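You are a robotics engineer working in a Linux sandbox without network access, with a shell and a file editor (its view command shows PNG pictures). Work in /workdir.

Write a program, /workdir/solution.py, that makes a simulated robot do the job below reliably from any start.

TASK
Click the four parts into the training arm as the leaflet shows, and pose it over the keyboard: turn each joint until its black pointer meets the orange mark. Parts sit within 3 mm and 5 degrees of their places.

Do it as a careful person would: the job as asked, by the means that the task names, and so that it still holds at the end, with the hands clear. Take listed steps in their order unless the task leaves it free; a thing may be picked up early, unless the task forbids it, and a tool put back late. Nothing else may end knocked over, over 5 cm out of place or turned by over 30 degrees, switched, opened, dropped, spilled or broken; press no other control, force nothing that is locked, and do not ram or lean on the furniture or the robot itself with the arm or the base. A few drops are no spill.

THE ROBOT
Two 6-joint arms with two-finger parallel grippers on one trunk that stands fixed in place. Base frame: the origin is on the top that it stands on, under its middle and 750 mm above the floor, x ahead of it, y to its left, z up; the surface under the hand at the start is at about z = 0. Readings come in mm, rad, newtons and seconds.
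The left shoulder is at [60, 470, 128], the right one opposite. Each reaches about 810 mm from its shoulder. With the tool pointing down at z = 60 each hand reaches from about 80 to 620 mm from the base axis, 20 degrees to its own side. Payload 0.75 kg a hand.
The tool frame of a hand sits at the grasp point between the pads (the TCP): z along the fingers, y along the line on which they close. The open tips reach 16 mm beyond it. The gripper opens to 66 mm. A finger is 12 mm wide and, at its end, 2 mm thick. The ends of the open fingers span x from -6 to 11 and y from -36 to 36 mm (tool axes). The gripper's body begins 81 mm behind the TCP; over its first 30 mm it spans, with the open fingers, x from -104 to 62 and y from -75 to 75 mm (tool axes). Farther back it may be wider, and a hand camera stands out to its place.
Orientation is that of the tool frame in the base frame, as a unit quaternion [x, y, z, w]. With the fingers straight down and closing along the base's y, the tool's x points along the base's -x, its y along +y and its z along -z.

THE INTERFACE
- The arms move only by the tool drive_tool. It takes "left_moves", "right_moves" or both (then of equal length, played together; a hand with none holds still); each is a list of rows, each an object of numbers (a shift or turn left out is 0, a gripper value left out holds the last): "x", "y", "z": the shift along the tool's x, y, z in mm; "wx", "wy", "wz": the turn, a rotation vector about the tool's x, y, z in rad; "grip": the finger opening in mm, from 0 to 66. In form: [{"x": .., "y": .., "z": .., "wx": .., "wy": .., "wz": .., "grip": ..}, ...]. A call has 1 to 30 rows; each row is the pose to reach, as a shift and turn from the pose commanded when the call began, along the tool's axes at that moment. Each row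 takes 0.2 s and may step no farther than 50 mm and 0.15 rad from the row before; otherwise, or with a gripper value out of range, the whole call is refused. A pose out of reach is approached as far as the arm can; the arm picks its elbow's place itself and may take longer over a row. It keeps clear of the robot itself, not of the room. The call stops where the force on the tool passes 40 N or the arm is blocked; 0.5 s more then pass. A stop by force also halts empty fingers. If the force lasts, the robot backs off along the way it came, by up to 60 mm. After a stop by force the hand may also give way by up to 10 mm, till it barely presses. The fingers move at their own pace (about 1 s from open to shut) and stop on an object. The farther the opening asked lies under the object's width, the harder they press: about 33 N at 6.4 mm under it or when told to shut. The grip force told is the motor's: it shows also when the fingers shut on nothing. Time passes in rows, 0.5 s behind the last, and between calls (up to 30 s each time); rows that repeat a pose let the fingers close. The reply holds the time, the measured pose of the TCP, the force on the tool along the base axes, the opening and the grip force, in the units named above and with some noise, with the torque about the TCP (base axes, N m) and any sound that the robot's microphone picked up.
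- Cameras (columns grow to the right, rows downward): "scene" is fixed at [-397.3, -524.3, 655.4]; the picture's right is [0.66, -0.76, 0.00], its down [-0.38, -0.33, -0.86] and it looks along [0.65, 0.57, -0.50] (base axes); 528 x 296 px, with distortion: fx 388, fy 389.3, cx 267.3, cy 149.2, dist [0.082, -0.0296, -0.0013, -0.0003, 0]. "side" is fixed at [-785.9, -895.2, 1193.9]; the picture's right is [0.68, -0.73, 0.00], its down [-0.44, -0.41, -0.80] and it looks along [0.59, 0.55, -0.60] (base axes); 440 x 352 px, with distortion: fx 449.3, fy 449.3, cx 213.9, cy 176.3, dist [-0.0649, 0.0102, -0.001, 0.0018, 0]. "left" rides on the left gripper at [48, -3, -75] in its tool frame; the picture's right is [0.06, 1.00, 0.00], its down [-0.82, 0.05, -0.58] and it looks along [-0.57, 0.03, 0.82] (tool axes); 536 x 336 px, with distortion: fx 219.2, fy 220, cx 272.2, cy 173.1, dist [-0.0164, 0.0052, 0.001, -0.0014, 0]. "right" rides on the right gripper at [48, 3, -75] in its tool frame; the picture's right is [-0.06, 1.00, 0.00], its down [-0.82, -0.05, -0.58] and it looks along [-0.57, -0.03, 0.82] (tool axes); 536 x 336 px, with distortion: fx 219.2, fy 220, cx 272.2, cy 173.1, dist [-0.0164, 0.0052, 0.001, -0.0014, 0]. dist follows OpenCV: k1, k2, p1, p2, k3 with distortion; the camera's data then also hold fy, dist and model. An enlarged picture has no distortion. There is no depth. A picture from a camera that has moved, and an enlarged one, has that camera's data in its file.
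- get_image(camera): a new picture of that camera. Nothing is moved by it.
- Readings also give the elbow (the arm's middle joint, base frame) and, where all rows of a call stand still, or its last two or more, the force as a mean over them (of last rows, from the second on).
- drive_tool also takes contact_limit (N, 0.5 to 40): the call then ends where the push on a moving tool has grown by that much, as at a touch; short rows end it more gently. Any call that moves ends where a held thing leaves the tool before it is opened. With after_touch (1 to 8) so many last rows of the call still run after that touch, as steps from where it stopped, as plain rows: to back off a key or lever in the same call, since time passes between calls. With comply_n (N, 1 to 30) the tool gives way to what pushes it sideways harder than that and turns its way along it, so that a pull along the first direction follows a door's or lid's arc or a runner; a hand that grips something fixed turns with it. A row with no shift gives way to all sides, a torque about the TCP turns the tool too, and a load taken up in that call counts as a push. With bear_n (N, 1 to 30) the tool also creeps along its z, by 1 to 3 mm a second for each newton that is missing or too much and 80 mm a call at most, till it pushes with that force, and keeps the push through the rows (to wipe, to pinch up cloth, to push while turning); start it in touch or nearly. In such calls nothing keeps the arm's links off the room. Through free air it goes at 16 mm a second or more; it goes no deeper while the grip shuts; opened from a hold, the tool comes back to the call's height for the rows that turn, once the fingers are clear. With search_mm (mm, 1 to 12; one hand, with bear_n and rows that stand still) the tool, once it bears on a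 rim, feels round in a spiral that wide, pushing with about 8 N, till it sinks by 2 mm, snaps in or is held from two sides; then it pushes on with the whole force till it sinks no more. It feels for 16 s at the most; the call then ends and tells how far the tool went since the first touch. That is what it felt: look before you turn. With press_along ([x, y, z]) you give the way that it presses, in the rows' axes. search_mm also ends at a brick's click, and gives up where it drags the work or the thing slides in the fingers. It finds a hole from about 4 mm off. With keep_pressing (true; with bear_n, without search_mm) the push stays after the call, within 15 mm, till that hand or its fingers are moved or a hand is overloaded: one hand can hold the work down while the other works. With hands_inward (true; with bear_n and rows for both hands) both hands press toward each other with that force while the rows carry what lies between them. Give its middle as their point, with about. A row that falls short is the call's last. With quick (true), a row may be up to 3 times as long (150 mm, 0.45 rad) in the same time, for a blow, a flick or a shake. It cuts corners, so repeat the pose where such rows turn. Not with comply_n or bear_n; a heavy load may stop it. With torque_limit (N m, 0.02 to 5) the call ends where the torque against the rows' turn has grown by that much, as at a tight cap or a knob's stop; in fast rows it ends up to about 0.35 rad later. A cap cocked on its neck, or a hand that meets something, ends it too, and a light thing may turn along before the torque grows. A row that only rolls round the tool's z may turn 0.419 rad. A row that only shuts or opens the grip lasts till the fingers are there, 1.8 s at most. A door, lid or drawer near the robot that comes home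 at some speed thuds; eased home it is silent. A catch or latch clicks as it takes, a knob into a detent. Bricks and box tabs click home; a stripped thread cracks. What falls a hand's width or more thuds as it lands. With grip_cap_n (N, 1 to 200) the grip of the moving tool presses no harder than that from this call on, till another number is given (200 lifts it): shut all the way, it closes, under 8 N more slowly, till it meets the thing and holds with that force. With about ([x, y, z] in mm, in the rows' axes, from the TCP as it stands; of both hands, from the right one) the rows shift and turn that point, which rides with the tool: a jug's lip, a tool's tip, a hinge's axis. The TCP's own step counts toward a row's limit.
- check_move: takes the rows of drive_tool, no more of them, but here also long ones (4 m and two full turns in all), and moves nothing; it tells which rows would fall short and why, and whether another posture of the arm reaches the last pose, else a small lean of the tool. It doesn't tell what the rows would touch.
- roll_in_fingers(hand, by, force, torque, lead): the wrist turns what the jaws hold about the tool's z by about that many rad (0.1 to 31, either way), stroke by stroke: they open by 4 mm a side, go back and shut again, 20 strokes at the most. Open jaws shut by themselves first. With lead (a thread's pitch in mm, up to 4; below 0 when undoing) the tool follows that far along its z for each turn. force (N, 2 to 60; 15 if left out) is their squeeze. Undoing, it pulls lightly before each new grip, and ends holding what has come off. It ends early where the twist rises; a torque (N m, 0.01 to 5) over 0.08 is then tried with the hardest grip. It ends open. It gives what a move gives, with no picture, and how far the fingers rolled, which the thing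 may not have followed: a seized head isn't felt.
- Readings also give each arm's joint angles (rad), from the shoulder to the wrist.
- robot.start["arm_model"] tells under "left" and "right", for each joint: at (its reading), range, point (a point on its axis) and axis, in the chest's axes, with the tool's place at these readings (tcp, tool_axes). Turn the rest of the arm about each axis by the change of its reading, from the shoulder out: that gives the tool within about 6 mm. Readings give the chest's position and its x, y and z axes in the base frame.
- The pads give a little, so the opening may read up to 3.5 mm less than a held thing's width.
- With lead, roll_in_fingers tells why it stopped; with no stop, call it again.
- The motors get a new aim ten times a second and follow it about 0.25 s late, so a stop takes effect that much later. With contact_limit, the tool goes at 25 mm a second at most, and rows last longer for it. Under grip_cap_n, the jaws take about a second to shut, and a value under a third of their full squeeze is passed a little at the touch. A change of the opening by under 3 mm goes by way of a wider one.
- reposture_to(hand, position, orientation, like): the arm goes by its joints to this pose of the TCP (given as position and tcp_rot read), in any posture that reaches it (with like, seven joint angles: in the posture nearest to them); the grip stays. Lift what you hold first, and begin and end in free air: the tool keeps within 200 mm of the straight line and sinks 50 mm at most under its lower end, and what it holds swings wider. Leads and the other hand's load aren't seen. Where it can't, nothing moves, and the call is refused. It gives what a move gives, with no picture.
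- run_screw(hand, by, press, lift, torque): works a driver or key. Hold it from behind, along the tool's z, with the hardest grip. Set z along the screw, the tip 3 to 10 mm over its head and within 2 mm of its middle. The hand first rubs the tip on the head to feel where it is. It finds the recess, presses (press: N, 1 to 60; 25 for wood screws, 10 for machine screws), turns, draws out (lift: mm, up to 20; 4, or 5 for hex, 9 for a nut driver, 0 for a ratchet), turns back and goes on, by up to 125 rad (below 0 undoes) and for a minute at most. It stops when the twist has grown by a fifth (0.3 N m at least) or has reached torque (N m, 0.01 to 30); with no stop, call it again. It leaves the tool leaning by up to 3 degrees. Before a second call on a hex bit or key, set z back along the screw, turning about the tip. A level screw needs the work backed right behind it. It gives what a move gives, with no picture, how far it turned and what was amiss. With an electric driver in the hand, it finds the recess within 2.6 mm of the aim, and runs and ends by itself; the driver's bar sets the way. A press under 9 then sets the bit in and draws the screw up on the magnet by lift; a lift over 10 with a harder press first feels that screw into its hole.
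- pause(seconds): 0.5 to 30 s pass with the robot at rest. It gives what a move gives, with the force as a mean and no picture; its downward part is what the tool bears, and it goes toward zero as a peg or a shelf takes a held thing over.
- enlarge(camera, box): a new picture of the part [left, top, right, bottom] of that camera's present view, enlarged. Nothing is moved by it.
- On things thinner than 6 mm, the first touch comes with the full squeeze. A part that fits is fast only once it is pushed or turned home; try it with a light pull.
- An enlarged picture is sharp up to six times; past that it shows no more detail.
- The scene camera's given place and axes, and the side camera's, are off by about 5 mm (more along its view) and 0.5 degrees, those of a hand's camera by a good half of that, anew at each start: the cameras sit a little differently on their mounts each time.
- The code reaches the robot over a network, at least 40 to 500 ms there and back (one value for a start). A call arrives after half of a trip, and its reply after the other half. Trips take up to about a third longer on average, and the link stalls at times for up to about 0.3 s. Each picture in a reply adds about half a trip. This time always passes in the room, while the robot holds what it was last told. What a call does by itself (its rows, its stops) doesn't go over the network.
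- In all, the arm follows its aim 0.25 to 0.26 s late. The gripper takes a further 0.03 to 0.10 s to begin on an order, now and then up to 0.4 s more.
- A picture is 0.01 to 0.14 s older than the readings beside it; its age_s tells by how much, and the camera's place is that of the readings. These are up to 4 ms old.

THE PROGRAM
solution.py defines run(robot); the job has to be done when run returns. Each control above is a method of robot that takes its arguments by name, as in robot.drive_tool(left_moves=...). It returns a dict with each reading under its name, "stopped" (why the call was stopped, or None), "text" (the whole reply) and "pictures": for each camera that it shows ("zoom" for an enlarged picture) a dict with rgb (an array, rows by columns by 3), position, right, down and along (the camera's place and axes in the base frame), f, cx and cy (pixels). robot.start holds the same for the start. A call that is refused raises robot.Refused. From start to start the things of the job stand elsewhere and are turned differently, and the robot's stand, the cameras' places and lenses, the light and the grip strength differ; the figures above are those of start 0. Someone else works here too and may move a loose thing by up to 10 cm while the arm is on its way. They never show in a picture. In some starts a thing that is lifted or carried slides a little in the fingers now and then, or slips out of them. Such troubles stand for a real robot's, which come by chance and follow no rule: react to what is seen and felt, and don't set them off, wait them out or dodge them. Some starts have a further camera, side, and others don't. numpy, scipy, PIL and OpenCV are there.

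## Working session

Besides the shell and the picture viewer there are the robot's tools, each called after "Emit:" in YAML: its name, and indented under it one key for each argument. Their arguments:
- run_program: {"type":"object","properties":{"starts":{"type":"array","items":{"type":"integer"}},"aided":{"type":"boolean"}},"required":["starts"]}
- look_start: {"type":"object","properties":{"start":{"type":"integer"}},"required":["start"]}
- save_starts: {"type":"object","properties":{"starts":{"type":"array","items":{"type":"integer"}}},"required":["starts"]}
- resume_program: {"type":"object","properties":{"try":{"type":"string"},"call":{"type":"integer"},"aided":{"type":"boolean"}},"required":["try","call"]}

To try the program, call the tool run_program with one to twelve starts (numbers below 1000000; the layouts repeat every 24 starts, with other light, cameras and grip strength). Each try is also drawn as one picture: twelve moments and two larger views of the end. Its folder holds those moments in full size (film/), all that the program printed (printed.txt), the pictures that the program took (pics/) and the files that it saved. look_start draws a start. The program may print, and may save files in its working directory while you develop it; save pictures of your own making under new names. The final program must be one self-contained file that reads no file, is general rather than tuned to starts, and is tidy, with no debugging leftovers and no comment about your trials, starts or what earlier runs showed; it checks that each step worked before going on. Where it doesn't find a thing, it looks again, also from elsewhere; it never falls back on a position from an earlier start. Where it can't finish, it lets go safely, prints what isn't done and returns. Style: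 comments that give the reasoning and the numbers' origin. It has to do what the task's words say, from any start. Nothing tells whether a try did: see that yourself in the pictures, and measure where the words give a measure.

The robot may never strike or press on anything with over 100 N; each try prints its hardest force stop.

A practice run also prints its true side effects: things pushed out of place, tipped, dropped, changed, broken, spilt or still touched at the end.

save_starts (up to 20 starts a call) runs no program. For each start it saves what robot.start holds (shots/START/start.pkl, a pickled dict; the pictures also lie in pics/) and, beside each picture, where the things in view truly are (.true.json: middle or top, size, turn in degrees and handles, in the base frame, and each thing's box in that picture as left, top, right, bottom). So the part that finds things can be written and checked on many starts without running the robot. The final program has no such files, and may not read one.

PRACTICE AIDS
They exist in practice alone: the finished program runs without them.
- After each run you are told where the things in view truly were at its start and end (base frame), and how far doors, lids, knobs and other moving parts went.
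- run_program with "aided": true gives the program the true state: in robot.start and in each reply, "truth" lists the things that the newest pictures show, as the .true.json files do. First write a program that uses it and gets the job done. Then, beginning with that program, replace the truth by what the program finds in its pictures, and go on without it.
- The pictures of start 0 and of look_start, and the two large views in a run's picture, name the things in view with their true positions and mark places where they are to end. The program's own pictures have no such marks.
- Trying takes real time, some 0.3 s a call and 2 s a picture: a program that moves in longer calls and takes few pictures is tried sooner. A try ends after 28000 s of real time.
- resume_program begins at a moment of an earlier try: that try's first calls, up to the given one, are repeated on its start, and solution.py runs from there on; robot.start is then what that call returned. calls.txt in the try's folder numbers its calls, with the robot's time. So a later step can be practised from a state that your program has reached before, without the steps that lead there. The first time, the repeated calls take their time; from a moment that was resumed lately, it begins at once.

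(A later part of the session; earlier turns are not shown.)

Emit:
resume_program:
  try: "068_start3003"
  call: 146
  aided: true

```text
start 3003: the program ran to its end; ended at 463 s after 49 calls; force stops 0; side effects: none; picture: runs/069_start3003/film.png
truly, at the start (base frame, mm): battery pack middle [154.0, -9.0, 25.0], turned 2.0 degrees; radio receiver middle [321.0, 142.0, 25.0], turned 67.0 degrees; signal lamp middle [203.0, -105.0, 16.0], turned -101.0 degrees; stylus middle [336.0, -2.0, 63.0], turned 2.0 degrees; training arm elbow middle [192.0, 224.0, 166.0], turned to 45.0 degrees (shut -75.0, open 45.0); training arm shoulder middle [192.0, 160.0, 196.0], turned to 0.0 degrees (shut -30.0, open 75.0); training arm wrist middle [192.0, 298.0, 145.0], turned to -45.0 degrees (shut -75.0, open 75.0); left mouse button middle [322.0, -94.0, 23.0], slid to -0.0 (shut 0.0, open 1.0); scroll wheel middle [325.0, -109.0, 22.0], turned to -0.0 degrees (shut 0.0, open 360.0); right mouse button middle [318.0, -123.0, 23.0], slid to -0.0 (shut 0.0, open 1.0); mouse middle [295.0, -105.0, 18.0], turned -98.0 degrees; arm kit rack middle [236.0, -6.0, 40.0], turned 2.0 degrees; training arm turret middle [192.0, 160.0, 68.0], turned to 90.0 degrees (shut -45.0, open 135.0); disc tray middle [451.0, -264.0, 262.0], slid to 0.0 (shut 0.0, open 130.0); space key middle [462.0, 240.0, 20.0], slid to -0.0 (shut 0.0, open 4.0); left alt key middle [461.0, 306.0, 20.0], slid to -0.0 (shut 0.0, open 4.0)
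truly, at the end (base frame, mm): battery pack middle [120.0, 196.0, 32.0], turned -89.0 degrees; radio receiver middle [120.0, 118.0, 39.0], turned -90.0 degrees; signal lamp middle [203.0, -105.0, 16.0], turned -101.0 degrees; stylus middle [336.0, -3.0, 63.0], turned 0.0 degrees; training arm elbow middle [192.0, 224.0, 166.0], turned to 45.0 degrees (shut -75.0, open 45.0); training arm wrist middle [192.0, 298.0, 145.0], turned to -44.9 degrees (shut -75.0, open 75.0); training arm turret middle [192.0, 160.0, 68.0], turned to 90.0 degrees (shut -45.0, open 135.0); training arm middle [170.0, 160.0, 13.0], turned -90.0 degrees; training arm shoulder middle [192.0, 160.0, 196.0], turned to 0.1 degrees (shut -30.0, open 75.0); training arm leaflet middle [265.0, -335.0, 115.0], turned -90.0 degrees; eject button middle [388.0, -272.0, 255.0], slid to -0.0 (shut 0.0, open 1.0); arm kit rack middle [236.0, -3.0, 40.0], turned 1.0 degrees; usb stick middle [372.0, -242.0, 154.0], turned -177.0 degrees; fan lead middle [285.0, 462.0, 20.0]; disc tray middle [451.0, -264.0, 262.0], slid to 0.0 (shut 0.0, open 130.0); fan lead middle [328.0, 438.0, 19.0]
truly, parts that move: training arm elbow turns from -75 (shut) to 45 (open) degrees: 45 at the start, 45 to 45 on the way, 45 at the end; training arm shoulder turns from -30 (shut) to 75 (open) degrees: 0 at the start, 0 to 0.1 on the way, 0.1 at the end; training arm wrist turns from -75 (shut) to 75 (open) degrees: -45 at the start, -45 to -44.9 on the way, -44.9 at the end; left mouse button slides from 0 (shut) to 1 (open) mm: -0 at the start, -0 to -0 on the way, -0 at the end; scroll wheel turns from 0 (shut) to 360 (open) degrees: -0 at the start, -0 to -0 on the way, -0 at the end; right mouse button slides from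 0 (shut) to 1 (open) mm: -0 at the start, -0 to -0 on the way, -0 at the end; training arm turret turns from -45 (shut) to 135 (open) degrees: 90 at the start, 90 to 90 on the way, 90 at the end; disc tray slides from 0 (shut) to 130 (open) mm: 0 at the start, 0 to 0 on the way, 0 at the end
```

```bash
cd /workdir && grep -v "^  f" runs/069_start3003/log.txt | cut -c1-220
```

```text
inspect(battery) c148-152 t372 -> None hand [ 98.7 163.  114. ] y-121.4 t149.2 g65.8
plan(battery, False) c152-152 t372 -> (80, None) hand [ 98.7 163.  114. ] y-121.4 t149.2 g65.8
check_hold() c162-163 t395 -> None [-4.7  0.  33.5] y-90.2 t159.9
pick(battery, 80) c152-163 t395 -> True hand [116.5 199.4  98.6] y5.4 t155.4 g49.0
check_hold() c164-165 t397 -> None [-4.7 -0.1 33.5] y-90.1 t160.0
   ** t415.2 heard: snap
   ** t415.2 stopped stopped in row 3 (left hand): it sank and bears again, or is held from two sides; the commanded pose is now the measured one
   foot battery pack [-1.18, 0.99, -0.11]
release() c173-175 t418 -> None hand [116.  198.1  77.5] y1.1 t159.8 g58.9
press_in(battery, [0. 0. 0.] y0.0 t0.0) c163-175 t418 -> None hand [116.  198.1  77.5] y1.1 t159.8 g58.9
inspect(battery) c175-180 t430 -> None hand [101.6 161.7 108.7] y-121.0 t148.4 g66.3
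free_hand() c180-181 t432 -> None hand [101.6 161.6 108.8] y-120.9 t148.3 g66.3
see_plate() c181-185 t439 -> None [173.7 158.9   0. ] y-0.2 t0.0
see_arm() c185-190 t449 -> None [ 90.1   0.2  45.  -44.8] | turret [90.0] arm [170.0, 160.0, 13.0][-90.0, 0] elbow [45.0] shoulder [0.1] wrist [-44.9] leaflet [265.0, -335.0, 115.0][-90.0, 0]
recover() c180-190 t449 -> None hand [244.2 313.3 322. ] y60.0 t154.0 g66.3
inspect(battery) c190-195 t463 -> 0.22 hand [102.5 230.  110.1] y119.7 t148.9 g66.3
persist(., battery) c148-195 t463 -> None hand [102.5 230.  110.1] y119.7 t148.9 g66.3
Done.
real 113 s pack [120.0, 196.0, 32.0][-89.0, 1] receiver [120.0, 118.0, 39.0][-90.0, 0] lamp [203.0, -105.0, 16.0][-101.0, 0] stylus [336.0, -3.0, 63.0][0.0, 0] turret [90.0] arm [170.0, 160.0, 13.0][-90.0, 0] elbow [45.0
```

View /workdir/runs/069_start3003/film.png

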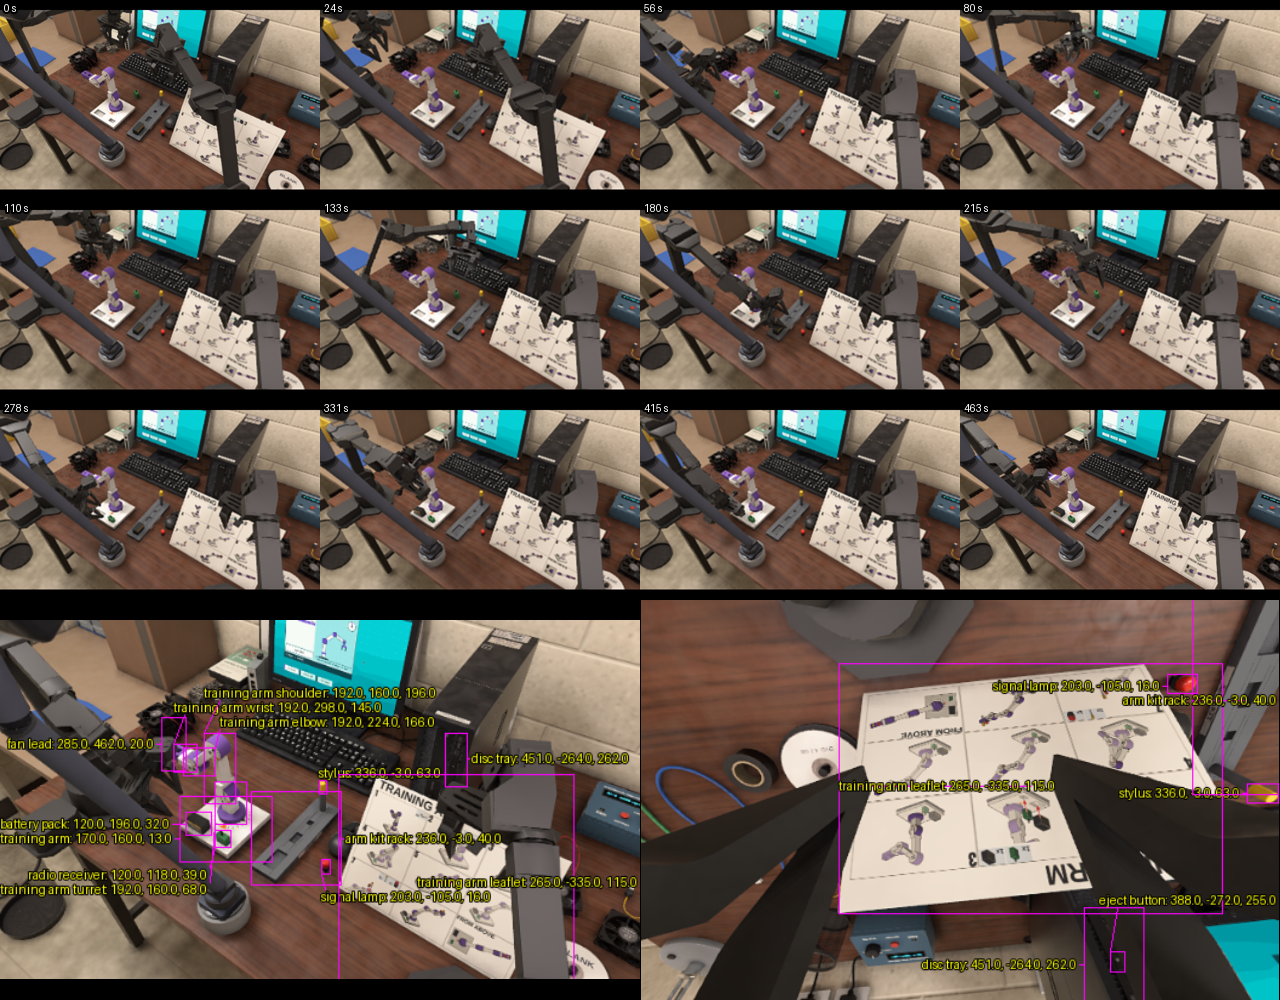

